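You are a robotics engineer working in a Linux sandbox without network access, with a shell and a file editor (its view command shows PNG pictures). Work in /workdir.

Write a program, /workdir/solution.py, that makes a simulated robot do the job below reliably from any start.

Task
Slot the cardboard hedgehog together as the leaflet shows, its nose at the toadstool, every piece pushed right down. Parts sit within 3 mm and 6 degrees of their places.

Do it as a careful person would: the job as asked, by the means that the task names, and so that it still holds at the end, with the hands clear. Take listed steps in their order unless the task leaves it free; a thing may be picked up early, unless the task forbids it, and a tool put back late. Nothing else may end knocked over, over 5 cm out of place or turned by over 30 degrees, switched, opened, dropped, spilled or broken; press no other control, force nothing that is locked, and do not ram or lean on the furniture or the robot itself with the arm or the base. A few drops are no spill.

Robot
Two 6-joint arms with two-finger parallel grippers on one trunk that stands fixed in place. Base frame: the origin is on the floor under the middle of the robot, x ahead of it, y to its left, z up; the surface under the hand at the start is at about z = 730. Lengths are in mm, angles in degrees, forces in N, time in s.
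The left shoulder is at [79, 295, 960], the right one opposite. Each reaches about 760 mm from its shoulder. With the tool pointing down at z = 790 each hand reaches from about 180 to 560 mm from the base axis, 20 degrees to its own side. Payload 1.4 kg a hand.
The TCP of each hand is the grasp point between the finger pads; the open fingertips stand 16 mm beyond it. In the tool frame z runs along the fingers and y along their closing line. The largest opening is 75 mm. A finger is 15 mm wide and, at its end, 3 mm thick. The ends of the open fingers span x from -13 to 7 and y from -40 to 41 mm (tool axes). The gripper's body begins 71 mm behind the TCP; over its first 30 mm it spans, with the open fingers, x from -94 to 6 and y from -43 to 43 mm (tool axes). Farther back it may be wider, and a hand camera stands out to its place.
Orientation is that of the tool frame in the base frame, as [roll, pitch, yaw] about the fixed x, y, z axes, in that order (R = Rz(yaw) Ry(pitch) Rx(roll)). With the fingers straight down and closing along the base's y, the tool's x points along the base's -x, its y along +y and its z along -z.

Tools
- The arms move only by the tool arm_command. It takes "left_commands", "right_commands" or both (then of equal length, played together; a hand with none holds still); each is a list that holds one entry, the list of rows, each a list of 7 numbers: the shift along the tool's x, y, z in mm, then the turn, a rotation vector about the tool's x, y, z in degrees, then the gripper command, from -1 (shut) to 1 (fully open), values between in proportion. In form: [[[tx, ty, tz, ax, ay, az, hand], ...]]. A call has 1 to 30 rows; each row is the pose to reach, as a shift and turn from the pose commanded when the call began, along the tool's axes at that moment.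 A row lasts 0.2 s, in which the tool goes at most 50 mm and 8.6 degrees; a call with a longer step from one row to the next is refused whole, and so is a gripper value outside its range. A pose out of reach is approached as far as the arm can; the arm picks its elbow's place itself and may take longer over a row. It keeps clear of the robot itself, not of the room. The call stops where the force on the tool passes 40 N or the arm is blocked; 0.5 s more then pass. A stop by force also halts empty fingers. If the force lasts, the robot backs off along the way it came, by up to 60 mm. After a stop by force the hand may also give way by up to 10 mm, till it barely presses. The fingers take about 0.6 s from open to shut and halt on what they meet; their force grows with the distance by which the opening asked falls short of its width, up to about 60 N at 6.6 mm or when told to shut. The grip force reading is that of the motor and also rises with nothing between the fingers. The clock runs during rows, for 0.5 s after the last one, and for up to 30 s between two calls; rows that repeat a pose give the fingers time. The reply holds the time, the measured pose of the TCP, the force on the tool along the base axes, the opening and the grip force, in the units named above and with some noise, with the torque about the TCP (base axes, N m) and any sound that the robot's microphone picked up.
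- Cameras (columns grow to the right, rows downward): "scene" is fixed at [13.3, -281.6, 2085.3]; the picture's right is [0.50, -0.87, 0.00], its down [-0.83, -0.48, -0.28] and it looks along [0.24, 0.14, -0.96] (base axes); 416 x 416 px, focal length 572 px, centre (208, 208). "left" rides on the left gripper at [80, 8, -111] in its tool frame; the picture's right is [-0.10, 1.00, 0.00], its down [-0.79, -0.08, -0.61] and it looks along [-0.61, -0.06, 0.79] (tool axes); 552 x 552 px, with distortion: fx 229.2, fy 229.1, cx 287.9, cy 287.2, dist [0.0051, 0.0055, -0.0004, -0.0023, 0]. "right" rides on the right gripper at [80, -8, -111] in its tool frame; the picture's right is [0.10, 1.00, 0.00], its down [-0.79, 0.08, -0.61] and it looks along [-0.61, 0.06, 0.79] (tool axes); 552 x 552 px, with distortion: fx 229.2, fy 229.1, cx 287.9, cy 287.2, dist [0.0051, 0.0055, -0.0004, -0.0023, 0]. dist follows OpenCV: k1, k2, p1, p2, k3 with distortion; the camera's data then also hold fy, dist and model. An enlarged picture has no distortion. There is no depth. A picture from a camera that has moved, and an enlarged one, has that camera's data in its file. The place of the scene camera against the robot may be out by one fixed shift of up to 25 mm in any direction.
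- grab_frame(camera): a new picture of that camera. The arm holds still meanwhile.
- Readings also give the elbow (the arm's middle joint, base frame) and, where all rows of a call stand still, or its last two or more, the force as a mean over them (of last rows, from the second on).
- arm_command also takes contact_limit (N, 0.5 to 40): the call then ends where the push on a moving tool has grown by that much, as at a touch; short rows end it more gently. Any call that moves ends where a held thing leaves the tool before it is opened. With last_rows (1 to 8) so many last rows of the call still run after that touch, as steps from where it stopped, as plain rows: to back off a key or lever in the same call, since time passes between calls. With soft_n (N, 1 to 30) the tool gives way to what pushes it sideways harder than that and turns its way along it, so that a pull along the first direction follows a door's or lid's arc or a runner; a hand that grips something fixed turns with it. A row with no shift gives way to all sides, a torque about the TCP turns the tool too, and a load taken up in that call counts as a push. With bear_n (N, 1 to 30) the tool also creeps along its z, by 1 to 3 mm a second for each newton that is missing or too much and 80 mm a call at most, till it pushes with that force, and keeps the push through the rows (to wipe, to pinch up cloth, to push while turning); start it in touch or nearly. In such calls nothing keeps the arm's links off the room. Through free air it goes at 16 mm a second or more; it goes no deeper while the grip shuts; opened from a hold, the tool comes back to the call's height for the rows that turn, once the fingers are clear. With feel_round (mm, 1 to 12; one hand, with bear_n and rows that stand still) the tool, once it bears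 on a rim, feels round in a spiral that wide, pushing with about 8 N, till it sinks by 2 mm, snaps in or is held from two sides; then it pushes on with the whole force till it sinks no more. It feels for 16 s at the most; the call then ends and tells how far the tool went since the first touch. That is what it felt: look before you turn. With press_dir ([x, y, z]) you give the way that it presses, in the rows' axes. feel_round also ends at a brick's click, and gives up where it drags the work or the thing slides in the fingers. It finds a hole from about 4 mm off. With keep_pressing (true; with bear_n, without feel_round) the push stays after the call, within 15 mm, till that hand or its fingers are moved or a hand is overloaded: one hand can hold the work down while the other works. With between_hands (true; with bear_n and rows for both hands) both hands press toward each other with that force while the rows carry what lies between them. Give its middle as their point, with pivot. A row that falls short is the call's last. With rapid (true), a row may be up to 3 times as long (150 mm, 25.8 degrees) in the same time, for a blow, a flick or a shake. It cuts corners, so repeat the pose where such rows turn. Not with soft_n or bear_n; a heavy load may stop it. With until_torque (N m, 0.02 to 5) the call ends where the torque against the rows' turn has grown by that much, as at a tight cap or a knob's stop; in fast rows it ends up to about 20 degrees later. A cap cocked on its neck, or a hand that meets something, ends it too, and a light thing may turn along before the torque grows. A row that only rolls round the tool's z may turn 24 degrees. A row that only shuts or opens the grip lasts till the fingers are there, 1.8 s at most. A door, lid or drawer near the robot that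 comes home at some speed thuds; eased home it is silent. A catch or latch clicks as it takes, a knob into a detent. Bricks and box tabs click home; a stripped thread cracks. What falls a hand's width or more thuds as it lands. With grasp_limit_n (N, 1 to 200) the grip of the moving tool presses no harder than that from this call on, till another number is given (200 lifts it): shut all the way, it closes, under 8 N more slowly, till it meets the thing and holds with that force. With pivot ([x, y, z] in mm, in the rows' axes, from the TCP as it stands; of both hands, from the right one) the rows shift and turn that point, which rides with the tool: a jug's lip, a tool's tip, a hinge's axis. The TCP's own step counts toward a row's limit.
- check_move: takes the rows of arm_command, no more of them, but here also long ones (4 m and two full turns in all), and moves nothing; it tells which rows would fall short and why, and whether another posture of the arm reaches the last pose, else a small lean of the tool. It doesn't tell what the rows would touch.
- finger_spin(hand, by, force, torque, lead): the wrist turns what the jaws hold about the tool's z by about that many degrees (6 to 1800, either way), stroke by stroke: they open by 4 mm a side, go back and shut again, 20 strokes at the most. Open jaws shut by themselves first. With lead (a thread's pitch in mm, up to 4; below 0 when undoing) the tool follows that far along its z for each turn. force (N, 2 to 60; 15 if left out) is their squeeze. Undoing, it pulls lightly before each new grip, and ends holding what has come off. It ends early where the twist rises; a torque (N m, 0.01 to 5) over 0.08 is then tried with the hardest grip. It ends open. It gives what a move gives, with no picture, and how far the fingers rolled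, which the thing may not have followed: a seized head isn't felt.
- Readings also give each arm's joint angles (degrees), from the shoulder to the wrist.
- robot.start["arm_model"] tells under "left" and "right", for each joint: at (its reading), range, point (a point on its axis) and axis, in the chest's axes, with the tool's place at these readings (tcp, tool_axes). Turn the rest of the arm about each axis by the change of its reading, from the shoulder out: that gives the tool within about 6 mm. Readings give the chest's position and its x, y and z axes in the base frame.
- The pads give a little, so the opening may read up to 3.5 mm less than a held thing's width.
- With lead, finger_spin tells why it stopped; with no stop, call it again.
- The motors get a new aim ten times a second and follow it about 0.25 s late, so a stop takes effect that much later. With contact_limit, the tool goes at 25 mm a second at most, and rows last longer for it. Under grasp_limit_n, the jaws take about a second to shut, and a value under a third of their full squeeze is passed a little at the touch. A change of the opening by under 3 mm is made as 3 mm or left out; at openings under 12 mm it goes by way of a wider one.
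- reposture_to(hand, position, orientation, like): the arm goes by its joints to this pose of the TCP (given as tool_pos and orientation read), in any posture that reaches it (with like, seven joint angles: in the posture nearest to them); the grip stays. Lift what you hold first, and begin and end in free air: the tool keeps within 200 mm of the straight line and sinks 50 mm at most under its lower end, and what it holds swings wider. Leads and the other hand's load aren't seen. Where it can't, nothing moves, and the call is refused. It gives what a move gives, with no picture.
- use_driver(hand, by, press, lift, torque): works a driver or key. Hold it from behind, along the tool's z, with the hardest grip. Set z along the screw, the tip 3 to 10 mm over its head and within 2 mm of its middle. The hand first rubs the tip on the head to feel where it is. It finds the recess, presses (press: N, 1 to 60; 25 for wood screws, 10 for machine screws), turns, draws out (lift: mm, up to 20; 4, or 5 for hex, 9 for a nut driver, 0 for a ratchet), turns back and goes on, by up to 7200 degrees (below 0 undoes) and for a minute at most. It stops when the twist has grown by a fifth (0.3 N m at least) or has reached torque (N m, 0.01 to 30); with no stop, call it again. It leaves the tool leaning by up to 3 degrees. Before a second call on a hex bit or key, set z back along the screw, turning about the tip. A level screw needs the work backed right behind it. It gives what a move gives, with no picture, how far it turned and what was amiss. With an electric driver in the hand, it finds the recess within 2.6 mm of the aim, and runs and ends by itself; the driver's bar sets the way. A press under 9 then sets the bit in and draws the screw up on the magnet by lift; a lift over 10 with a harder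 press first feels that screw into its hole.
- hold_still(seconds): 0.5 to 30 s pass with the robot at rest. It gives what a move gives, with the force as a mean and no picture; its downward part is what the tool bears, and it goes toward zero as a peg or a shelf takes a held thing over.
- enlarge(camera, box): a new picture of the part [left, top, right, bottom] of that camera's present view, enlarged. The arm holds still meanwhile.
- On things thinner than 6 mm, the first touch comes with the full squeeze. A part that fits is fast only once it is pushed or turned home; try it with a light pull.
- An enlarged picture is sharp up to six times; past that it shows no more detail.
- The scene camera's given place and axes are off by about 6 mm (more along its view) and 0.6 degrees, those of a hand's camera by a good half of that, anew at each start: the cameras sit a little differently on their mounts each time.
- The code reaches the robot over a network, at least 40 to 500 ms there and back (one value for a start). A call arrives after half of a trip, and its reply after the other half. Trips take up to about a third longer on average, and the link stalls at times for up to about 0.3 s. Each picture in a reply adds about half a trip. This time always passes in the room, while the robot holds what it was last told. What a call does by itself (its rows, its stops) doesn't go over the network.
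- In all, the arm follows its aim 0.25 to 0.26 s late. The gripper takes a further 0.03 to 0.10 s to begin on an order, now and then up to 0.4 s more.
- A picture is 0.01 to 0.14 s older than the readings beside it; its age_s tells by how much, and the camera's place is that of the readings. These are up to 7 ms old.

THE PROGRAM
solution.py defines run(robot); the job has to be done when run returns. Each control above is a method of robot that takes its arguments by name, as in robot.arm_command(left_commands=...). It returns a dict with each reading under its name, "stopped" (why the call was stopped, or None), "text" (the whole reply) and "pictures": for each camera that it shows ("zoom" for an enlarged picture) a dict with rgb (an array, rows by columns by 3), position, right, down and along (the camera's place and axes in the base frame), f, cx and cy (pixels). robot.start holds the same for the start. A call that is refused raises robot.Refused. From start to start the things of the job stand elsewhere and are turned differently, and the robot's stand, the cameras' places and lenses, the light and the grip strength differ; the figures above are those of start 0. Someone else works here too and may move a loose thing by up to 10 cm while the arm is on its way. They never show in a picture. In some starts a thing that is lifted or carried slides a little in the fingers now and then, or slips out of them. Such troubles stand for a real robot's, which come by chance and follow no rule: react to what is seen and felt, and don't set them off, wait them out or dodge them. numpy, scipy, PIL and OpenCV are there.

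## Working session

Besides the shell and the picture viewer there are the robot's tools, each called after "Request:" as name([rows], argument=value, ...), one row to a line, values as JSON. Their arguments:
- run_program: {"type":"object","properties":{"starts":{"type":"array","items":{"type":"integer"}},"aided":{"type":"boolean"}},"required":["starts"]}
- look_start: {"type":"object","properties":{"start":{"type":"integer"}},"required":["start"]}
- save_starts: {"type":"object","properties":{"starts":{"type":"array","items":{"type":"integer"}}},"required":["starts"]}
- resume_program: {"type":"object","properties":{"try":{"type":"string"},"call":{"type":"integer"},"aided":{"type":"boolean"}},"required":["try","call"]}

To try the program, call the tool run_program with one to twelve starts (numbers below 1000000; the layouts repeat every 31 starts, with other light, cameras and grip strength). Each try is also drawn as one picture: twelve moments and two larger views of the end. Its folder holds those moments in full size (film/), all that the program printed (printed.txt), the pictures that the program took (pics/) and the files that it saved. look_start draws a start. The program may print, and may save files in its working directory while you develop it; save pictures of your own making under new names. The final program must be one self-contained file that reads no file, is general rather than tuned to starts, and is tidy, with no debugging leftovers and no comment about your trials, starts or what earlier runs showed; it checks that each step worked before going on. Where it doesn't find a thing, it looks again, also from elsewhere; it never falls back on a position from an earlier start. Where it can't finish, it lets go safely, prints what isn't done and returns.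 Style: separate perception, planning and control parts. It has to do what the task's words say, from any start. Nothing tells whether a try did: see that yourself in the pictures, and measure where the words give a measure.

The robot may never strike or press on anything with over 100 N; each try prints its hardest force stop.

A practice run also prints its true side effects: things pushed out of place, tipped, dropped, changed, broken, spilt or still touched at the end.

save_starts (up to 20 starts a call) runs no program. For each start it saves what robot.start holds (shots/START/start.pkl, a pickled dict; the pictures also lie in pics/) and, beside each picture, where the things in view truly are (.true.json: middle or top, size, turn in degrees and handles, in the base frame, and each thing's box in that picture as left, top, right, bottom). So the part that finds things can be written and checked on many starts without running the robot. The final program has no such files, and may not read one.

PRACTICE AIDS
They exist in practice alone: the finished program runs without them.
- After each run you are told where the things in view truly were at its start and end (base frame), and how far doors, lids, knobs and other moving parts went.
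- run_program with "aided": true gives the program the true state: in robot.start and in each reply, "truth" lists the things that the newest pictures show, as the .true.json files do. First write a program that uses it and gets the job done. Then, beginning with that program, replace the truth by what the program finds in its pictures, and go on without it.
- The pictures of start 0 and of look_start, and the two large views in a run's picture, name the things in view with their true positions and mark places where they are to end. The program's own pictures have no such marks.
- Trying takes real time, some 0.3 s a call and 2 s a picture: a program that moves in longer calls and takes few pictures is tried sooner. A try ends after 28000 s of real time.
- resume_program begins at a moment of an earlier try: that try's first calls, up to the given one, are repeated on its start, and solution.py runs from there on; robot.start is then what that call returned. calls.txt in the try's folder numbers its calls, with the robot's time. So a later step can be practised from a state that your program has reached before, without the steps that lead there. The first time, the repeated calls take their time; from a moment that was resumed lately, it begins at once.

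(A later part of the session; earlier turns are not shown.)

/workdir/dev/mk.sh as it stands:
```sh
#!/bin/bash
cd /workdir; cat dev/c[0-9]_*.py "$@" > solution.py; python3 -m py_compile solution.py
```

```bash
cd /workdir && cat dev/c4_plan.py dev/c5_arm.py
```

```text
# ======================================================================================
# Planning
# ======================================================================================

DOWN = np.diag([-1.0, 1, -1])
PAD = np.array([(x, 0, z) for x in (-4.5, 0.5, 5.5) for z in (15, 11, 7, 4)])
OPEN_TO_TAKE, OPEN_TO_LEAVE = 22.0, 12.0
FAR = 15.0

Plan = namedtuple("Plan", "score piece seat arm grip")


def facing(position, yaw=0.0, tilt=0.0):
    """A hand that points down, tilted forward by 'tilt' towards the heading 'yaw'."""
    return pose(position, turn((0, 0, yaw)) @ turn((0, -tilt, 0)) @ DOWN)


def clearance(points, things):
    """How far each set of points in a stack keeps from the mat, the leaflet behind it and the things, up to FAR."""
    result = np.minimum(np.minimum(points[..., 2], 115 - 0.9 * points[..., 0] + 0.42 * points[..., 2]), FAR)
    flat, nearest = points.reshape(-1, 3), result.reshape(-1)
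    for slab, place in things:
        corners = carry(place, np.stack(np.meshgrid(*zip(slab.low - FAR, slab.high + FAR)), -1).reshape(-1, 3))
        near = np.flatnonzero(flat[:, 2] < corners[:, 2].max())
        near = near[((flat[near] > corners.min(0)) & (flat[near] < corners.max(0))).all(1)]
        nearest[near] = np.minimum(nearest[near], slab.distance(carry(inverse(place), flat[near])))
    return result.min(-1)


def arms_gap(arm, joints, other, other_joints):
    """For each posture of one arm, the least distance to any of the other arm's postures."""
    (a, a_radii), (b, b_radii) = arm.balls(joints), other.balls(other_joints)
    b, b_radii = b.reshape(-1, 3), np.tile(b_radii, b.size // 3 // len(b_radii))
    return (np.linalg.norm(a[..., None, :] - b, axis=-1) - a_radii[:, None] - b_radii).min((-1, -2))


def grips_on(shape, tilts):
    """Hand poses in a piece's frame with the pads just fully on its faces, and how awkward each is."""
    middle = shape.face_points(2, 0).mean(0)
    offsets = np.array([0, -1, 1, -2, 2, -3, 3]) * (4 if shape.high[0] < 100 else 14)
    depths = np.arange(-140.0, 10)
    grips, costs = [], []
    for yaw in (0, 180):
        for tilt in tilts:
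            through = facing(middle, yaw, tilt)
            for offset in offsets:
                pads = PAD + np.stack([0 * depths + offset, 0 * depths, depths], 1)[:, None]
                covered = (shape.beside(carry(through, pads)) < -0.3).all(1)
                if covered.any():
                    grips.append(through @ pose((offset, 0, depths[covered.argmax()] + 1)))
                    aside = abs(carry(grips[-1], PAD.mean(0))[0] - middle[0])
                    costs.append(0.04 * abs(tilt - 10) + 6 * aside / shape.high[0])
    return np.array(grips), np.array(costs)


def plan_fitting(piece, seat, plinth, arms, things):
    """The best arm and grip to take a piece from where it stands to a seat, either way round if it is symmetric."""
    grips, costs = grips_on(piece.shape, range(-20, 56, 5))
    room_to_take = clearance(carry(piece.pose @ grips, hand_points(OPEN_TO_TAKE)), things)
    ways = [seat] if seat.name == "flank" else [seat, seat._replace(pose=seat.pose @ pose(rotation=(0, 0, 180)))]
    plans = [Plan(-np.inf, piece, seat, None, None)]
    for way in ways:
        target = plinth @ way.pose
        room = np.minimum(room_to_take, clearance(carry(target @ grips, hand_points(OPEN_TO_LEAVE)), things))
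        usable = np.flatnonzero(room > 0.5)
        stations = [piece.pose, raised(piece.pose, 35), target, raised(target, seat.depth + 15)]
        swing = np.linalg.norm(gap(piece.pose, target)[3:])
        for arm in arms if len(usable) else ():
            ease = arm.posture(np.array(stations)[:, None] @ grips[usable])[1].min(0)
            across = max(0, -arm.outward * (arm.calibration.kit @ piece.pose)[1, 3])
            score = np.minimum(ease, 15) + ease / 50 + 2 * np.minimum(room[usable], 3.5) - costs[usable] - swing / 90 - across / 40
            plans.append(Plan(score.max(), piece, way, arm, grips[usable[score.argmax()]]))
    return max(plans, key=lambda plan: plan.score)


def plan_step(pieces, seats, arms, scene):
    """Shares out the pieces of one step of the leaflet among its seats."""
    table = {}
    for k, seat in enumerate(seats):
        earlier = [(SHAPES[s.name], scene.plinth @ s.pose) for s in seats[:k]]
        for piece in pieces:
            table[piece, k] = plan_fitting(piece, seat, scene.plinth, arms, scene.things(but=piece) + earlier)
    choices = [[table[piece, k] for k, piece in enumerate(order)] for order in permutations(pieces, min(len(pieces), len(seats)))]
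    return max(choices, key=lambda plans: min(p.score for p in plans) + 0.1 * sum(p.score for p in plans))


def joint_path(corners, spacing=3.0):
    """Postures in even steps from the first corner through the others."""
    path = [corners[0]]
    for a, b in zip(corners, corners[1:]):
        count = int(np.ceil(np.abs(b - a).max() / spacing))
        path += [a + (b - a) * k / count for k in range(1, count + 1)]


def plan_route(arm, goal, body, things, other):
    """A way through joint space to the posture 'goal' that keeps the points 'body', which ride on the hand,
    clear of the things, and the arm clear of the other one. None if there is no such way."""
    ends = np.array([arm.joints, goal])
    hands = arm.hand_at(ends)
    end_room = clearance(carry(hands, body), things)
    least_gap = min(25, arms_gap(arm, ends, other, other.joints).min() - 5)
    best = None
    for height in [-np.inf, *range(90, 331, 30)]:
        lifts = np.maximum(height - hands[:, 2, 3], 0)
        above = arm.posture(np.array([raised(hand, lift) for hand, lift in zip(hands, lifts)]), ends)[0]
        path = joint_path([ends[0], *above, goal], 1.5)
        along = arm.hand_at(path)
        apart = np.linalg.norm(along[:, None, :2, 3] - hands[:, :2, 3], axis=-1)
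        wanted = np.minimum(FAR - 1, (end_room - 1.5 + 0.2 * apart).min(1))
        lack = max((wanted - clearance(carry(along, body), things)).max(), least_gap - arms_gap(arm, path, other, other.joints).min())
        if lack <= 0:
            return path
        if lack < 6 and (best is None or lack < best[0]):
            best = lack, path


def looking_at(point, heading, elevation, distance):
    """The hand whose camera sees a point in the clear part of its picture, beside the fingers."""
    hand = facing((0, 0, 0), heading, 90 - elevation - 12)
    sight = turn((0, 0, heading)) @ turn((0, elevation, 0))[:, 0]
    hand[:3, 3] = point - distance * sight - hand[:3, :3] @ (80, 0, -111)
    return hand


def plan_posts(arm, subjects, things, other, other_postures):
    """Postures from which an arm sees the faces of the subjects, (shape, pose, blockers), the best first."""
    middle = np.mean([carry(place, (shape.low + shape.high) / 2) for shape, place, _ in subjects], 0)
    hands = np.array([looking_at(middle, heading, elevation, distance)
                      for heading in range(-120, 121, 15) for elevation in (35, 45, 55) for distance in (270, 350)])
    postures, ease = arm.posture(hands)
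    room = arms_gap(arm, postures, other, other_postures)
    usable = (ease > 5) & (room > 20) & (hands[:, 2, 3] > 150)
    posts = []
    for hand, posture, free in zip(hands[usable], postures[usable], room[usable]):
        if clearance(carry(hand, hand_points(0)), things) < FAR:
            continue
        eye = carry(hand, (80, 0, -111))
        worth = []
        for shape, place, blockers in subjects:
            local = carry(inverse(place), eye)
            rim = shape.rim_points(8) + (0, np.sign(local[1]) * shape.half, 0)
            slant = abs(local[1]) / np.linalg.norm(local)
            worth.append(np.sqrt(unblocked(eye, carry(place, rim), blockers, 0.5).mean()) * min(slant, 0.6) / 0.6)
        cost = np.linalg.norm(eye - middle) / 1500 + np.abs(posture - arm.joints).max() / 600 + max(60 - free, 0) / 200
        posts.append((min(worth) + 0.3 * np.mean(worth) - cost, posture))
    return [posture for _, posture in sorted(posts, key=lambda post: -post[0])]


# ======================================================================================
# Control: one arm
# ======================================================================================


class Trouble(Exception):
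    """A step did not work."""


class Calibration:
    """Where an arm's camera truly is in the kit frame at given motor angles. The unknowns are the
    joints' offsets, the camera's seat and the kit's place; every located picture refines them."""
    SPREAD = np.array([2, 2, 2, 2, 2, 2, 4, 4, 4, 0.5, 0.5, 0.5, 20, 20, 8, 0.2, 0.2, 4.0])

    def __init__(self, chain, seat, kit):
        self.chain, self.nominal_seat, self.nominal_kit = chain, seat, kit
        self.sightings = []
        self.values = np.zeros(18)
        self.offsets, self.seat, self.kit = self.unpacked(self.values)

    def unpacked(self, values):
        return values[:6], nudged(self.nominal_seat, values[6:12]), nudged(self.nominal_kit, values[12:])

    def camera(self, joints):
        return inverse(self.kit) @ self.chain.links(joints + self.offsets)[0] @ self.seat

    def joints(self, camera, near, limits):
        """The motor angles that put the camera at a pose, and by how much they miss it."""
        joints, miss = self.chain.solve(self.kit @ camera @ inverse(self.seat), near + self.offsets, limits + self.offsets[:, None])
        return joints - self.offsets, miss

    def learn(self, joints, camera):
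        """Refits the model, and lets the camera's seat take up what is left over at this posture."""
        self.sightings = [s for s in self.sightings if np.abs(s[0] - joints).max() > 6][-19:] + [(joints, camera)]
        postures, cameras = map(np.array, zip(*self.sightings))

        def residuals(values):
            offsets, seat, kit = self.unpacked(values)
            return (gap(inverse(kit) @ self.chain.links(postures + offsets)[0] @ seat, cameras) * [1, 1, 1, 5, 5, 5]).ravel()

        self.values = robust_fit(residuals, 18, 2.0, self.SPREAD, self.values, rounds=3)[0]
        self.offsets, self.seat, self.kit = self.unpacked(self.values)
        self.seat = self.seat @ inverse(self.camera(joints)) @ camera


class Arm:
    """Moves an arm's hand to poses in the kit frame, and takes its pictures."""
    STIFFNESS = np.radians([80, 80, 80, 10, 10, 10]) * 1000
    FRICTION = np.array([0.17, 0.2, 0.1, 0.1, 0.15, 0.15])
    PLAY = 0.1
    STRAIGHT_ELBOW = 22.0

    def __init__(self, robot, side, kit):
        self.robot, self.side = robot, side
        self.chain = Chain(robot.start, side)
        self.limits = self.chain.limits + [2, -2]
        self.limits[2, 0] = self.STRAIGHT_ELBOW
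        self.heading, self.bias, self.slack = np.zeros(6), np.zeros(6), 0.0
        self.note(robot.start)
        self.aim, self.width = self.joints, self.opening
        self.lens = View(robot.start["pictures"][side])
        self.mount = inverse(self.tool) @ self.lens.reported
        self.outward = 1 if side == "left" else -1
        self.parking = np.array([-5.0 * self.outward, 0, 105, 60, 90, 0])
        self.calibration = Calibration(self.chain, self.mount, kit)
        self.fingers = inverse(self.mount)

    def note(self, reply):
        """Takes in the readings; those of the tool's pose are finer than those of the joints."""
        rotation = Rotation.from_euler("xyz", reply[self.side + "_orientation"], degrees=True).as_matrix()
        self.tool = pose(reply[self.side + "_tool_pos"], rotation)
        rough = np.array(reply[self.side + "_joint angles"])[self.chain.used]
        self.joints = self.chain.solve(self.tool, rough, self.chain.limits + [-5, 5])[0]
        self.joints[0] += self.slack
        self.opening = reply[self.side + "_opening"]
        self.force = reply[self.side + "_wrist_force"]

    def hand_at(self, joints):
        return self.calibration.camera(joints) @ self.fingers

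    @property
    def hand(self):
        return self.hand_at(self.joints)

    def posture(self, hands, near=None):
        """The joint angles for hand poses, and how many degrees they keep from the limits (negative: out of reach)."""
        if near is None:
            towards = (self.calibration.kit @ hands)[..., :3, 3] - self.chain.points[0]
            near = np.tile([0.0, 40, 80, 45, 90, 0], hands.shape[:-2] + (1,))
            near[..., 0] = -np.degrees(np.arctan2(towards[..., 1], towards[..., 0]))
        joints, miss = self.calibration.joints(hands @ inverse(self.fingers), near, self.limits)
        return joints, np.minimum(joints - self.limits[:, 0], self.limits[:, 1] - joints).min(-1) - miss

    def balls(self, joints):
        """Spheres that cover the arm in the base frame: centres and radii."""
        tool, _, points = self.chain.links(joints)
        shoulder, elbow, wrist = (points[..., k, None, :] for k in (1, 2, 3))
        shares = np.linspace(0.2, 1, 5)[:, None]
        hand = carry(tool, [(-44, 0, -165), (-44, 0, -100), (65, 0, -120), (-18, 0, -38), (0, 0, 0)])
        centres = np.concatenate([shoulder + shares * (elbow - shoulder), elbow + shares * (wrist - elbow), hand], -2)
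        return centres, np.array([45] * 10 + [50, 68, 48, 45, 20])

    def play(self, aims, width=None):
        """Sends the motors through postures, one for each row."""
        self.width = self.width if width is None else width
        for first in range(0, len(aims), 30):
            part = np.array(aims[first:first + 30])
            steps = inverse(self.chain.links(self.aim)[0]) @ self.chain.links(part)[0]
            rows = np.c_[steps[:, :3, 3], turn_of(steps[:, :3, :3]), np.full(len(part), self.width / 37.5 - 1)]
            reply = self.robot.arm_command(**{self.side + "_commands": [rows.tolist()]})
            self.note(reply)
            self.aim = part[-1]
            if reply["stopped"] or np.abs(self.aim - self.joints).max() > 9:
                print('STOPPED', reply["stopped"], (self.aim - self.joints).round(1), reply['text'][-300:])
                self.aim = self.joints
                raise Trouble(f"the {self.side} arm was stopped")

    def follow(self, postures, width=None, bends=None, rest=1):
        """Goes through postures, each aimed a little beyond to overcome the joints' friction.
        What a move without load falls short is added to the aims that follow."""
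        aims = []
        for step, posture in zip(np.diff([self.joints, *postures], axis=0), postures):
            self.heading = np.clip(self.heading + 16 * step, -1, 1)
            self.slack = np.clip(self.slack - step[0], -self.PLAY, self.PLAY)
            aims.append(posture + self.bias + self.heading * self.FRICTION)
        aims = list(np.array(aims) + (0 if bends is None else bends))
        self.play(self.within_row_limits(aims) + aims[-1:] * rest, width)
        if bends is None:
            self.bias = np.clip(0.9 * self.bias + 0.4 * np.clip(postures[-1] - self.joints, -0.6, 0.6), -1.5, 1.5)

    def within_row_limits(self, aims):
        rows, last = [], self.aim
        for aim in aims:
            step = gap(*self.chain.links(np.array([last, aim]))[0])
            count = int(max(np.linalg.norm(step[:3]) / 42, np.linalg.norm(step[3:]) / 7.5)) + 1
            rows += [last + (aim - last) * k / count for k in range(1, count + 1)]
            last = aim
        return rows

    def trace(self, hands, forces=None, point=None, width=None, rest=1):
        """Takes the hand through poses. It pushes with the forces, through a point fixed to the hand."""
        hands = np.array(hands)
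        postures, ease = self.posture(hands, self.joints)
        if ease.min() < -3:
            raise Trouble(f"the {self.side} arm can't reach far enough")
        bends = None
        if forces is not None:
            to_base = self.calibration.kit[:3, :3].T
            forces, levers = np.array(forces, float) @ to_base, hands[:, :3, :3] @ point @ to_base
            wrenches = np.c_[np.degrees(forces), np.cross(levers, forces)]
            bends = (wrenches[:, None] @ self.chain.forward(postures)[1])[:, 0] / self.STIFFNESS
        self.follow(postures, width, bends, rest)

    def move(self, goal, pace=25.0, width=None, rest=1):
        """Moves the hand in a straight line, by 'pace' mm a row."""
        start = self.hand
        step = gap(start, goal)
        count = int(max(np.linalg.norm(step[:3]) / pace, np.linalg.norm(step[3:]) / 6)) + 1
        self.trace([between(start, goal, k / count) for k in range(1, count + 1)], width=width, rest=rest)

    def travel(self, path, width=None):
        """Runs along a planned route, slowly at both ends."""
        steps = gap(*(self.hand_at(part) for part in (path[:-1], path[1:])))
        length = np.r_[0, np.cumsum(np.maximum(np.linalg.norm(steps[:, :3], axis=1), 5 * np.linalg.norm(steps[:, 3:], axis=1)) + 1e-6)]
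        shares = np.linspace(0, 1, int(length[-1] / 22) + 3)[1:]
        marks = length[-1] * (shares - 0.7 * np.sin(2 * np.pi * shares) / (2 * np.pi))
        self.follow(np.stack([np.interp(marks, length, column) for column in path.T], 1), width)

    def grip(self, width):
        self.play([self.aim] * 5, width)

    def shift_frame(self, origin):
        """Starts the calibration afresh, in a kit frame that stands at the pose 'origin' in the present one."""
        self.calibration = Calibration(self.chain, self.mount, self.calibration.kit @ origin)

    def picture(self, focus=None):
        """A picture, enlarged on the points 'focus' if given, with the camera's pose as the calibration has it."""
        if focus is None:
            view = View(self.robot.grab_frame(camera=self.side)["pictures"][self.side])
        else:
            pixels, ahead = self.lens.project(focus, self.calibration.camera(self.joints))
            pixels = np.clip(pixels[ahead], 0, self.lens.size)
            half = np.clip(np.ptp(pixels, axis=0).max() / 2 + 12, 46, 170)
            middle = np.clip((pixels.min(0) + pixels.max(0)) / 2, half, self.lens.size - half)
            view = View(self.robot.enlarge(camera=self.side, box=np.r_[middle - half, middle + half].tolist())["pictures"]["zoom"])
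        view.pose = self.calibration.camera(self.joints)
        return view
```

```bash
cd /workdir && cat dev/c6_build.py dev/t3.py; echo ------; cat dev/util.py dev/show.py dev/s2.py; grep -n "LOG" runs/021_start5/solution.py | head -5
```

```text
# ======================================================================================
# Control: the job
# ======================================================================================

AROUND_PLINTH = rectangle(-15, 0, 85, 140, 10)
LEAN = 8.0
AHEAD = (450, 0, 750)


class Piece:
    def __init__(self, name, place):
        self.name, self.shape, self.pose = name, SHAPES[name], place
        self.seated = False


class Scene:
    """What is known of the things on the mat. The plinth is loose, and the seated pieces move with it."""

    def __init__(self):
        self.pieces, self.holders = [], []
        self.uncharted = [(block(260, 1000, 85), pose((-120, 0, 0)))]
        self.plinth, self.plinth_spread = np.eye(4), None

    def on_mat(self, but=None):
        return self.holders + [(piece.shape, piece.pose) for piece in self.pieces if piece is not but]

    def things(self, but=None):
        return [(PLINTH, self.plinth)] + self.on_mat(but) + self.uncharted

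    def move_plinth(self, place, spread):
        for piece in self.pieces:
            if piece.seated:
                piece.pose = place @ inverse(self.plinth) @ piece.pose
        self.plinth, self.plinth_spread = place, np.hypot(spread, [0.08, 0.08, 0.04])

    def doubt_plinth(self, distance):
        self.plinth_spread = np.hypot(self.plinth_spread, np.array([1, 1, 0.4]) * distance)


class Builder:
    def __init__(self, robot):
        self.arms = [Arm(robot, side, pose(AHEAD)) for side in ("left", "right")]
        self.scene = Scene()

    def other(self, arm):
        return self.arms[arm is self.arms[0]]

    def hands(self):
        return [part for arm in self.arms for part in hand_parts(arm.hand, arm.opening)]

    def look(self, arm, doubt=4, focus=None):
        """Takes a picture, and corrects the arm's calibration and the plinth's place by it."""
        scene, view = self.scene, arm.picture(focus)
        guess = view.pose
        fix = locate_camera(view, doubt, scene.plinth, scene.plinth_spread, scene.on_mat() + self.hands())
        LOG(arm.side, 'look', gap(guess, view.pose).round(1), np.array(fix.rim), np.array(fix.grid), gap(np.eye(4), fix.plinth)[[0,1,5]].round(2), fix.spread.round(2))
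        OUT.setdefault('looks',[]).append((arm.side,arm.joints,arm.aim,arm.heading,view.pose,arm.force,fix.rim,fix.grid))
        arm.calibration.learn(arm.joints, view.pose)
        scene.move_plinth(fix.plinth, fix.spread)
        return view

    def look_at_plinth(self, arm, doubt=4):
        return self.look(arm, doubt, carry(self.scene.plinth, AROUND_PLINTH))

    def go(self, arm, posture, width=None, piece=None):
        """Takes an arm to a posture, round the things and the other arm."""
        body = hand_points(max(arm.opening, width or 0))
        if piece:
            body = np.r_[body, carry(inverse(arm.hand) @ piece.pose, piece.shape.rim_points(5))]
        path = plan_route(arm, posture, body, self.scene.things(but=piece), self.other(arm))
        if path is None:
            raise Trouble(f"the {arm.side} arm finds no free way")
        arm.travel(path, width)

    def stand_camera(self, arm, x, y, z, width=None):
        """Takes an arm's camera to a place, with the hand as nearly upright as the arm allows."""
        hands = np.array([facing((0, 0, 0), 0, tilt) for tilt in range(0, 41, 5)])
        hands[:, :3, 3] = (x, y, z) - hands[:, :3, :3] @ arm.mount[:3, 3]
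        postures, ease = arm.posture(hands)
        self.go(arm, postures[np.minimum(ease, 5).argmax()], width)

    def search_plinth(self, arm):
        """Looks from several places till the whole plinth is in a picture; gives that and the plinth's rough pose."""
        for x, y in ((-130, 40), (-130, -120), (-130, 220), (-250, 40), (-30, 40)):
            y *= arm.outward
            for _ in range(2):
                self.stand_camera(arm, x, y, 320, 75)
                view = arm.picture()
                place, whole = spot_plinth(view)
                LOG('search',arm.side,x,y,whole,None if place is None else gap(np.eye(4),place).round(1))
                if whole:
                    return view, place
                if place is None:
                    break
                x, y = place[:2, 3] + (-130, 40 * arm.outward)
        raise Trouble("the plinth is nowhere to be seen")

    def find_bearings(self, arm):
        """Ties an arm's calibration to the kit. The first arm to do so also lays the kit frame on the mat's grid."""
        scene, fixed = self.scene, np.full(3, 0.01)
        view, place = self.search_plinth(arm)
        tries = []
        for plinth in (np.eye(4), pose(rotation=(0, 0, 180))):
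            view.pose = inverse(place) @ arm.calibration.camera(arm.joints)
            tries.append((locate_camera(view, 20, plinth, fixed, self.hands(), use_grid=False).rim, plinth, view.pose))
        LOG('bearings',[t[0] for t in tries])
        (expected, fitting), plinth, view.pose = max(tries, key=lambda entry: entry[0][1])
        if fitting < 0.6 * expected:
            raise Trouble("the green patch is not the plinth")
        if scene.plinth_spread is None:
            scene.move_plinth(pose((*-grid_crossing(view), 0)) @ plinth, np.array([1.5, 1.5, 0.5]))
            self.other(arm).shift_frame(place @ plinth @ inverse(scene.plinth))
            LOG('plinth',scene.plinth[:2,3])
        arm.shift_frame(place @ plinth @ inverse(scene.plinth))
        arm.calibration.learn(arm.joints, scene.plinth @ inverse(plinth) @ view.pose)
        self.look(arm)

    def gauge_fingers(self, arm):
        """Finds where the fingers truly are before the arm's camera, with the bright plinth behind them."""
        for x in (-60, -45, -75):
            self.go(arm, arm.posture(facing(self.scene.plinth[:3, 3] + (x, 30 * arm.outward, 130), 0, 10))[0], 75)
            self.look(arm, 12)
            focus = carry(arm.hand, finger_edges(75)[0])
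            shots = [(arm.picture(focus), arm.opening)]
            arm.grip(24)
            fingers, share = locate_fingers(shots + [(arm.picture(focus), arm.opening)], arm.fingers)
            LOG('fingers',gap(arm.fingers,fingers).round(2),share)
            if share > 0.6:
                arm.fingers = fingers
                return
        raise Trouble(f"the {arm.side} fingers can't be made out")

    def overviews(self, arm):
        """Pictures from above one half of the mat."""
        views = []
        for x, y in ((-270, 50), (-150, 100), (-130, 205), (-130, 310)):
            self.stand_camera(arm, x, y * arm.outward, 300, 75)
            views.append(self.look(arm, 10))
        self.go(arm, arm.parking)
        return views

    def measure(self, piece, arms, spread):
        """Refines a piece's pose by close-ups; gives the share of its outline that each showed."""
        corners = carry(piece.pose, piece.shape.rim_points(20))
        sights = [(arm.picture(corners), self.scene.things(but=piece) + self.hands()) for arm in arms]
        before = piece.pose
        piece.pose, error, shares = locate_piece(piece.shape, sights, piece.pose, spread)
        LOG('measure', piece.name, gap(before, piece.pose).round(1), error.round(2), np.round(shares, 2))
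        for k,(v,bl) in enumerate(sights): keep(f'{len(OUT):03d}_{piece.name}',v,(piece.name,piece.pose))
        return shares


class Fitting:
    """The way of one piece from its holder to its seat: one arm carries it while the other watches."""

    def __init__(self, builder, plan):
        self.builder, self.scene = builder, builder.scene
        self.piece, self.seat, self.arm, self.grip = plan.piece, plan.seat, plan.arm, plan.grip
        self.watcher = builder.other(plan.arm)

    @property
    def target(self):
        return self.scene.plinth @ self.seat.pose

    def offset(self):
        """Where the held piece is in its seat's frame, as the hand tells it."""
        self.piece.pose = self.arm.hand @ inverse(self.grip)
        return gap(np.eye(4), inverse(self.target) @ self.piece.pose)

    def sense(self, doubt=4):
        self.offset()
        self.builder.look(self.arm, doubt)
        LOG('  at', self.offset().round(1), self.arm.force)
        return self.offset()

    def steer(self, keys):
        """Takes the held piece through (pose, force) pairs in its seat's frame."""
        self.arm.trace([self.target @ place @ self.grip for place, _ in keys],
                       [self.target[:3, :3] @ force for _, force in keys], inverse(self.grip)[:3, 3])
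        LOG('  steered', self.offset().round(1), self.arm.force)
        return self.offset()

    def post_watcher(self, sweep):
        """Stands the idle arm where it sees the piece go in and keeps clear of the working arm's postures 'sweep'."""
        watcher, shape, things = self.watcher, self.piece.shape, self.scene.things(but=self.piece)
        hover = raised(self.target, self.seat.depth + 16)
        subjects = [(shape, hover, things + hand_parts(hover @ self.grip, CARD)), (shape, self.target, things)]
        for posture in plan_posts(watcher, subjects, self.scene.things(), self.arm, sweep)[:6]:
            path = plan_route(watcher, posture, hand_points(watcher.opening), self.scene.things(), self.arm)
            if path is not None:
                watcher.travel(path, width=OPEN_TO_LEAVE)
                LOG('post', watcher.side, watcher.hand[:3,3].round(), watcher.hand[:3,2].round(2), watcher.joints.round())
                return True
        return False

    def take(self):
        """Picks the piece out of its holder."""
        builder, arm, piece = self.builder, self.arm, self.piece
        builder.go(arm, arm.posture(raised(piece.pose, 45) @ self.grip)[0], OPEN_TO_TAKE)
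        builder.look(arm, 8)
        builder.measure(piece, [arm], [2, 2, 0.3, 1.5, 0.3, 1.5])
        arm.move(raised(piece.pose, 8) @ self.grip, pace=10)
        builder.look(arm)
        arm.move(piece.pose @ self.grip, pace=4)
        arm.grip(0)
        if not 2.5 < arm.opening < 6.5:
            raise Trouble(f"the fingers missed the {piece.name}")
        builder.look(arm)
        LOG('took', gap(self.grip, inverse(piece.pose) @ arm.hand).round(1), arm.opening)
        self.grip = held_flat(inverse(piece.pose) @ arm.hand)
        arm.move(raised(arm.hand, 25), pace=5)
        self.offset()

    def check_grip(self, doubt):
        """Measures how the piece sits in the fingers, and where the plinth is."""
        self.scene.doubt_plinth(1.0)
        self.builder.look_at_plinth(self.watcher, doubt)
        self.sense(doubt)
        self.builder.measure(self.piece, [self.watcher, self.arm], [2, 0.5, 2, 0.3, 2, 0.3])
        self.grip = inverse(self.piece.pose) @ self.arm.hand

    def enter_tabs(self, shove):
        """Tabs have no lead-in across the card. So the piece leans, dips one edge into the slot, slides that
        edge on to the slot's wall, where it drops in, and only then stands up."""
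        depth, body, things = self.seat.depth, hand_points(CARD), self.scene.things(but=self.piece)

        def leaning(way, y, z, lean=LEAN):
            return pose((0, y, z), (-way * lean, 0, 0))

        def room(way):
            hand = self.target @ leaning(way, 0, depth - 4) @ self.grip
            ease = self.arm.posture(hand)[1]
            return clearance(carry(hand, body), things) + min(ease, 10) + ease / 100

        way = max((1, -1), key=room)
        self.line_up(leaning(way, -1.5 * way, depth + 4))
        self.glide(leaning(way, -1.5 * way, depth + 0.5))
        at = self.steer([(leaning(way, way * (3.5 * k - 1.5), depth - 1.5 * k), (0, way * shove * k, -push))
                         for k in (0, 0.35, 0.7, 1, 1) for push in (0.5, 0.5, 2, 2)])
        return self.steer([(leaning(way, way * (1 - k), at[2] * (1 - k), LEAN * max(1 - 1.5 * k, 0)), (wag, way * shove * (1 - k), -2))
                           for k, wag in zip(np.linspace(0.1, 1, 10), 0.6 * np.sin(np.arange(10) * np.pi / 3))])

    def glide(self, place):
        """Moves the held piece freely to a pose in its seat's frame."""
        self.arm.move(self.target @ place @ self.grip, pace=3)
        LOG('  glided', place[:3,3].round(1), self.offset().round(1), self.arm.force)
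        return self.offset()

    def line_up(self, place):
        """Brings the held piece to a pose in its seat's frame, as closely as the arm allows."""
        for _ in range(3):
            for _ in range(3):
                if np.abs(self.glide(place)[:2] - place[:2, 3]).max() < 0.7:
                    break
            if np.abs(self.sense()[:2] - place[:2, 3]).max() < 1.1:
                break

    def enter_slots(self):
        """Crossing slots have flared mouths, which guide the piece on its way straight down."""
        depth = self.seat.depth
        self.line_up(pose((0, 0, depth + 4)))
        for height in np.linspace(depth - 3, 2, round(depth / 6)):
            at = self.glide(pose((0, 0, height)))
            if at[2] > height + 3:
                at = self.steer([(pose((2.5 * np.cos(a), 2.5 * np.sin(a), at[2] - 1)), (0, 0, -1)) for a in np.radians(np.arange(0, 721, 60))]
                                + [(pose((0, 0, at[2] - 2)), (0, 0, -1))])
                if at[2] > height + 3:
                    break
        return at

    def push_home(self, at):
        """Pushes the piece down where it has entered; tells whether it sits right down.
        A seat beyond the legs gets no push, which would tip the hedgehog over them."""
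        if self.seat.pose[2, 3] > PLINTH_TOP and not LEG_SLOTS[1] < self.seat.pose[1, 3] < LEG_SLOTS[0]:
            return self.sense()[2] < 4.5
        self.steer([(pose((*at[:2], at[2] * k)), (0, 0, -1.5)) for k in (0.5, 0)] + [(pose((*at[:2], 0)), (0, 0, -3.5))] * 2)
        self.scene.doubt_plinth(2.0)
        at = self.sense()
        self.steer([(pose(at[:3]), (0, 0, -push)) for push in (2, 0.5)])
        return abs(at[2]) < 2 and np.abs(at[:2]).max() < 3.5

    def let_go(self):
        things = self.scene.things(but=self.piece)
        width = max((OPEN_TO_LEAVE, 16, 20), key=lambda w: min((w - CARD) / 2, clearance(carry(self.arm.hand, hand_points(w)), things)))
        self.arm.grip(width)
        self.arm.move(raised(self.arm.hand, 45), pace=7)
        self.piece.pose, self.piece.seated = self.target, True
        self.scene.doubt_plinth(1.0)
        self.builder.look_at_plinth(self.watcher)
        self.builder.measure(self.piece, [self.watcher], [0.3, 0.03, 2, 0.1, 1, 0.1])

    def run(self):
        builder, arm, piece, depth = self.builder, self.arm, self.piece, self.seat.depth
        stations = [piece.pose, raised(piece.pose, 60), raised(self.target, depth + 40), self.target]
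        stations = arm.posture(np.array(stations) @ self.grip)[0]
        posted = self.post_watcher(joint_path([arm.joints, stations[1], *stations], 8))
        if not posted:
            builder.go(self.watcher, self.watcher.parking)
        self.take()
        builder.go(arm, arm.posture(raised(self.target, depth + 16) @ self.grip)[0], piece=piece)
        if not posted and not self.post_watcher(joint_path([arm.joints, stations[-1]], 8)):
            raise Trouble("there is no place to watch from")
        for attempt in range(4):
            self.check_grip(8)
            at = self.enter_tabs(0.9 + 0.4 * attempt) if self.seat.pose[2, 3] < PLINTH_TOP else self.enter_slots()
            if at[2] < depth / 2 and self.push_home(at):
                return self.let_go()
            LOG('RETRY')
            self.scene.doubt_plinth(3.0)
            arm.move(raised(arm.hand, depth + 14 - self.offset()[2]), pace=4)
        raise Trouble(f"the {piece.name} won't go in")


def held_flat(grip):
    """The grip with the piece lying flat between the pads."""
    across = grip[:3, 1] * np.sign(grip[1, 1])
    return pose(grip[:3, 3] * (1, 0, 1), turn(np.degrees(np.cross(across, (0, 1, 0)))) @ grip[:3, :3])

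HOME=[('leg arch',25,310,0),('leg arch',25,-310,0),('flank',-125,0,90),('flank',-180,0,90),('ears',25,265,0),('yellow rib',25,220,0),('orange rib',25,175,0),('nose',25,-175,0),('orange rib',25,-220,0),
('toadstool',-140,310,0),('red rib',-140,265,0),('brown rib',-140,175,0),('red rib',-140,-175,0),('yellow rib',-140,-220,0),('brown rib',-140,-265,0),('apple',-140,-310,0)]
def run(robot):
  try:
    if RESUME:
        robot,(b,first)=restore(robot,RESUME)
    else:
        robot=Tap(robot); first=0
        b=Builder(robot)
        for a in b.arms: b.go(a,a.parking)
        for a in b.arms:
            b.find_bearings(a); b.gauge_fingers(a)
            for k,v in enumerate(b.overviews(a)): keep(f'ov_{a.side}{k}',v,(b.scene.plinth,hand_parts(v.pose@a.fingers,75)))
        for n,x,y,a in HOME:
            T=b.scene.plinth@pose((x,y,0),(0,0,a))
            b.scene.pieces.append(Piece(n,T)); b.scene.holders.append((HOLDERS[n],T))
        b.scene.uncharted=[]
    for k,seats in enumerate(LEAFLET):
        if k<first or k>=LAST: continue
        checkpoint(str(k),robot,(b,k))
        for plan in plan_step([p for p in b.scene.pieces if p.name==seats[0].name],seats,b.arms,b.scene):
            LOG('=====',plan.piece.name,plan.arm.side,round(plan.score,1),carry(plan.grip,(0,0,16)).round(),plan.grip[:3,2].round(2))
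            Fitting(b,plan).run()
  except Trouble as t: print('TROUBLE',t)
  finally:
    dump(); sys.stdout.flush()
RESUME=None
LAST=1
------
import glob, pickle, sys, os, json
import numpy as np, cv2
np.set_printoptions(suppress=True,linewidth=170)
src=''.join(open(f).read() for f in sorted(glob.glob('/workdir/dev/c[0-9]_*.py')))
open('/workdir/dev/_core.py','w').write(src)
sys.path.insert(0,'/workdir/dev')
from _core import *
def mkview(d):
    v=View(dict(rgb=d['rgb'],right=[1,0,0],down=[0,1,0],along=[0,0,1],position=[0,0,0],f=d['focal'][0],fy=d['focal'][1],cx=d['centre'][0]+.5,cy=d['centre'][1]+.5,dist=d['dist']))
    v.pose=d['pose']; v.extra=d.get('extra'); return v
def save(path,im): cv2.imwrite(path,np.ascontiguousarray(np.clip(im,0,255).astype(np.uint8)[...,::-1]))
def rect(v,T,u0,u1,v0,v1,res,axes=(0,2),off=0,gain=1.5,du=10):
    a,b=np.meshgrid(u0+(np.arange(int((u1-u0)/res))+.5)*res,v1-(np.arange(int((v1-v0)/res))+.5)*res)
    X=np.full(a.shape+(3,),float(off)); X[...,axes[0]]=a; X[...,axes[1]]=b
    px,ok=v.project(carry(T,X)); px[~ok]=-10
    im=cv2.remap(v.rgb,px.astype(np.float32),None,cv2.INTER_CUBIC)
    im=np.ascontiguousarray((255*np.clip(im/255,0,1)**(1/gain)).astype(np.uint8))
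    if du:
      for u in range(-400,400,du):
        x=int(round((u-u0)/res-.5))
        if 0<=x<im.shape[1]: im[::4,x]=(0,255,255); cv2.putText(im,str(u),(x+2,10),0,0.33,(255,255,255))
        y=int(round((v1-u)/res-.5))
        if 0<=y<im.shape[0]: im[y,::4]=(0,255,255); cv2.putText(im,str(u),(0,y-2),0,0.33,(255,255,255))
    return im
def tile(ims,cols):
    h=max(i.shape[0] for i in ims);w=max(i.shape[1] for i in ims)
    W=np.zeros((h*((len(ims)+cols-1)//cols),w*cols,3),np.uint8)
    for k,i in enumerate(ims): W[k//cols*h:k//cols*h+i.shape[0],k%cols*w:k%cols*w+i.shape[1]]=np.clip(i,0,255)
    return W
def lastrun(k=1): return sorted(glob.glob('/workdir/runs/*/'))[-k]
def draw(v,slab,T,scale=1,gamma=.6,seen=None,r=None):
    im=cv2.resize((255*(v.rgb/255)**gamma).astype(np.uint8),None,fx=scale,fy=scale,interpolation=cv2.INTER_CUBIC)
    P=lambda q:tuple((((q+.5)*scale-.5)*16).round().astype(int))
    for (p,d),col in zip(piece_edges(slab,carry(inverse(T),v.pose[:3,3]),1.5),((0,255,255),(255,0,255))):
        for q in v.project(carry(T,p))[0]:
            if np.abs(q).max()<3000: cv2.circle(im,P(q),8,col,-1,cv2.LINE_AA,4)
    if seen:
        k=0
        for s in seen:
            rr=r[k:k+len(s[1])];k+=len(s[1])
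            if s[0] is v:
                for q,e in zip(s[2],rr): cv2.circle(im,P(q),12,(255,255,0) if abs(e)<2 else (255,0,0),-1,cv2.LINE_AA,4)
    return im
import sys; sys.path.insert(0,'/workdir/dev')
from util import *
run=sys.argv[1] if os.path.isdir(sys.argv[1]) else lastrun(); out=pickle.load(open(run+'/out.pkl','rb')); ks=list(out); print(ks)
sel=[ks[int(a)] for a in sys.argv[2:]]
ims=[]
for k in sel:
    v=mkview(out[k]); n,T=v.extra[:2]; im=draw(v,SHAPES[n],T); cv2.putText(im,k,(5,20),0,.6,(255,255,255)); ims.append(im)
save('pics/m.png',tile(ims,3))
import sys; sys.path.insert(0,'/workdir/dev')
from util import *
def kit(k):
    t=json.load(open(glob.glob(f'shots/{k}/pics/*scene.true.json')[0])); return t
LAY={(425,-100):[0,15],(475,-50):[1,5,9,23,25,26,27,29],(525,-100):[2,14,18],(525,0):[3,19,24],(425,-50):[4,6,22,28],(475,0):[7,8,10,21],(475,-150):[11,16],(475,50):[12],(525,-50):[13,17],(475,-100):[20],(425,50):[30]}
KIT={k:pose((*p,750)) for p,ks in LAY.items() for k in ks}
if __name__=='__main__':
    from scipy.optimize import minimize
    data=[]
    for k in range(31):
        v=View(pickle.load(open(f'shots/{k}/start.pkl','rb'))['pictures']['scene']); v.pose=inverse(KIT[k])@v.reported
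        g=v.smooth.mean(2); data.append((v,g))
    def corners(p):
        x,y,w,l,a,z=p; up=np.array([np.cos(np.radians(a)),0,np.sin(np.radians(a))])*l
        return np.array([[x,y-w,z],[x,y+w,z],[x,y+w,z]+up,[x,y-w,z]+up])
    def cost(p):
        c=corners(p); P,D=loop_samples(c,10,5); inn=P+(c.mean(0)-P)*0.035; out=P-(c.mean(0)-P)*0.035; s=0
        for v,g in data:
            a,b=v.project(inn)[0],v.project(out)[0]; m=v.inside(a,2)&v.inside(b,2)
            s+=np.clip(read_at(g,a)-read_at(g,b),-60,60)[m].sum()/len(P)
        return -s/31
    best=min((minimize(cost,[x,0,w,l,a,-5],method='Powell',options=dict(maxfev=400)) for x in (120,150) for w in (210,) for l in (300,) for a in (45,60)),key=lambda r:r.fun)
    print(best.x.round(),best.fun); ims=[]
    for v,g in data[:12]:
        im=v.rgb.astype(np.uint8).copy(); cv2.polylines(im,[v.project(corners(best.x))[0].round().astype(np.int32)],True,(255,0,0)); ims.append(im)
    save('pics/m.png',tile(ims,4))
986:        LOG(arm.side, 'look', gap(guess, view.pose).round(1), np.array(fix.rim), np.array(fix.grid), gap(np.eye(4), fix.plinth)[[0,1,5]].round(2), fix.spread.round(2))
1011:        LOG('measure', piece.name, gap(before, piece.pose).round(1), error.round(2), np.round(shares, 2))
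1036:        LOG('  at', self.offset().round(1), self.arm.force)
1043:        LOG('  steered', self.offset().round(1), self.arm.force)
1055:                LOG('post', watcher.side, watcher.hand[:3,3].round(), watcher.hand[:3,2].round(2), watcher.joints.round())
```

```bash
cd /workdir && cat >> dev/h.py <<'EOF'
_LF=[]
def LOG(*a):
    if not _LF: _LF.append(open('log.txt','w'))
    print(*a,file=_LF[0],flush=True)
EOF
python3 - <<'EOF'
p='/workdir/dev/c5_arm.py'
s=open(p).read()
s=s.replace("self.width = self.width if width is None else width\n","self.width = min(self.width if width is None else width, 75)\n")
open(p,'w').write(s)
EOF
dev/mk.sh dev/h.py dev/t3.py; tail -3 solution.py
```

```text
    dump(); sys.stdout.flush()
RESUME=None
LAST=1
```

Request:
run_program(starts=[2,30])

```text
start 2: the program ran to its end; ended at 132 s after 93 calls; force stops 0; side effects: none; picture: runs/025_start2/film.png
truly, at the start (base frame, mm): leg arch middle [550.0, 210.0, 778.0], turned -90.0 degrees; leg arch middle [550.0, -410.0, 778.0], turned -90.0 degrees; hedgehog flank middle [400.0, -93.0, 773.0], turned -90.0 degrees; hedgehog flank middle [345.0, -93.0, 773.0], turned -90.0 degrees; yellow spiny rib middle [550.0, 120.0, 777.0], turned -90.0 degrees; orange spiny rib middle [550.0, 75.0, 781.0], turned -90.0 degrees; red spiny rib middle [385.0, 165.0, 785.0], turned -90.0 degrees; brown spiny rib middle [385.0, 75.0, 788.0], turned -90.0 degrees; brown spiny rib middle [385.0, -365.0, 788.0], turned -90.0 degrees; red spiny rib middle [385.0, -275.0, 785.0], turned -90.0 degrees; orange spiny rib middle [550.0, -320.0, 781.0], turned -90.0 degrees; yellow spiny rib middle [385.0, -320.0, 777.0], turned -90.0 degrees; ear piece middle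 [550.0, 165.0, 775.0], turned -90.0 degrees; nose piece middle [550.0, -275.0, 767.0], turned -90.0 degrees; card apple middle [385.0, -410.0, 783.0], turned 0.0 degrees; card toadstool middle [385.0, 210.0, 776.0], turned 0.0 degrees
truly, at the end (base frame, mm): leg arch middle [525.0, -54.0, 785.0], turned -90.0 degrees; leg arch middle [524.0, -169.0, 785.0], turned -90.0 degrees; hedgehog flank middle [400.0, -93.0, 773.0], turned -90.0 degrees; hedgehog flank middle [345.0, -93.0, 773.0], turned -90.0 degrees; yellow spiny rib middle [550.0, 120.0, 777.0], turned -90.0 degrees; orange spiny rib middle [550.0, 75.0, 781.0], turned -90.0 degrees; red spiny rib middle [385.0, 165.0, 785.0], turned -90.0 degrees; brown spiny rib middle [385.0, 75.0, 788.0], turned -90.0 degrees; brown spiny rib middle [385.0, -365.0, 788.0], turned -90.0 degrees; red spiny rib middle [385.0, -275.0, 785.0], turned -90.0 degrees; orange spiny rib middle [550.0, -320.0, 781.0], turned -90.0 degrees; yellow spiny rib middle [385.0, -320.0, 777.0], turned -90.0 degrees; ear piece middle [550.0, 165.0, 775.0], turned -90.0 degrees; nose piece middle [550.0, -275.0, 767.0], turned -90.0 degrees; card apple middle [385.0, -410.0, 783.0], turned 0.0 degrees; card toadstool middle [385.0, 210.0, 776.0], turned 0.0 degrees

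start 30: the program ran to its end; ended at 225 s after 133 calls; force stops 0; side effects: hog legs is still touched; picture: runs/025_start30/film.png
truly, at the start (base frame, mm): leg arch middle [450.0, 360.0, 778.0], turned -90.0 degrees; leg arch middle [450.0, -260.0, 778.0], turned -90.0 degrees; hedgehog flank middle [300.0, 57.0, 773.0], turned -90.0 degrees; hedgehog flank middle [245.0, 57.0, 773.0], turned -90.0 degrees; yellow spiny rib middle [450.0, 270.0, 777.0], turned -90.0 degrees; orange spiny rib middle [450.0, 225.0, 781.0], turned -90.0 degrees; red spiny rib middle [285.0, 315.0, 785.0], turned -90.0 degrees; brown spiny rib middle [285.0, 225.0, 788.0], turned -90.0 degrees; brown spiny rib middle [285.0, -215.0, 788.0], turned -90.0 degrees; red spiny rib middle [285.0, -125.0, 785.0], turned -90.0 degrees; orange spiny rib middle [450.0, -170.0, 781.0], turned -90.0 degrees; yellow spiny rib middle [285.0, -170.0, 777.0], turned -90.0 degrees; ear piece middle [450.0, 315.0, 775.0], turned -90.0 degrees; nose piece middle [450.0, -125.0, 767.0], turned -90.0 degrees; card apple middle [285.0, -260.0, 783.0], turned 0.0 degrees; card toadstool middle [285.0, 360.0, 776.0], turned 0.0 degrees
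truly, at the end (base frame, mm): leg arch middle [425.0, 96.0, 785.0], turned -90.0 degrees; leg arch middle [429.0, -25.0, 806.0], turned -90.0 degrees; hedgehog flank middle [300.0, 57.0, 773.0], turned -90.0 degrees; hedgehog flank middle [245.0, 57.0, 773.0], turned -90.0 degrees; yellow spiny rib middle [450.0, 270.0, 777.0], turned -90.0 degrees; orange spiny rib middle [450.0, 225.0, 781.0], turned -90.0 degrees; brown spiny rib middle [285.0, 225.0, 788.0], turned -90.0 degrees; brown spiny rib middle [285.0, -215.0, 788.0], turned -90.0 degrees; red spiny rib middle [285.0, -125.0, 785.0], turned -90.0 degrees; orange spiny rib middle [450.0, -170.0, 781.0], turned -90.0 degrees; yellow spiny rib middle [285.0, -170.0, 777.0], turned -90.0 degrees; ear piece middle [450.0, 315.0, 775.0], turned -90.0 degrees; nose piece middle [450.0, -125.0, 767.0], turned -90.0 degrees; meadow plinth middle [425.0, 50.0, 759.0], turned -90.0 degrees; hedgehog board middle [365.0, 50.0, 747.0], turned -90.0 degrees; hedgehog leaflet middle [650.0, 138.0, 863.0], turned -88.0 degrees
TROUBLE the leg arch won't go in
```

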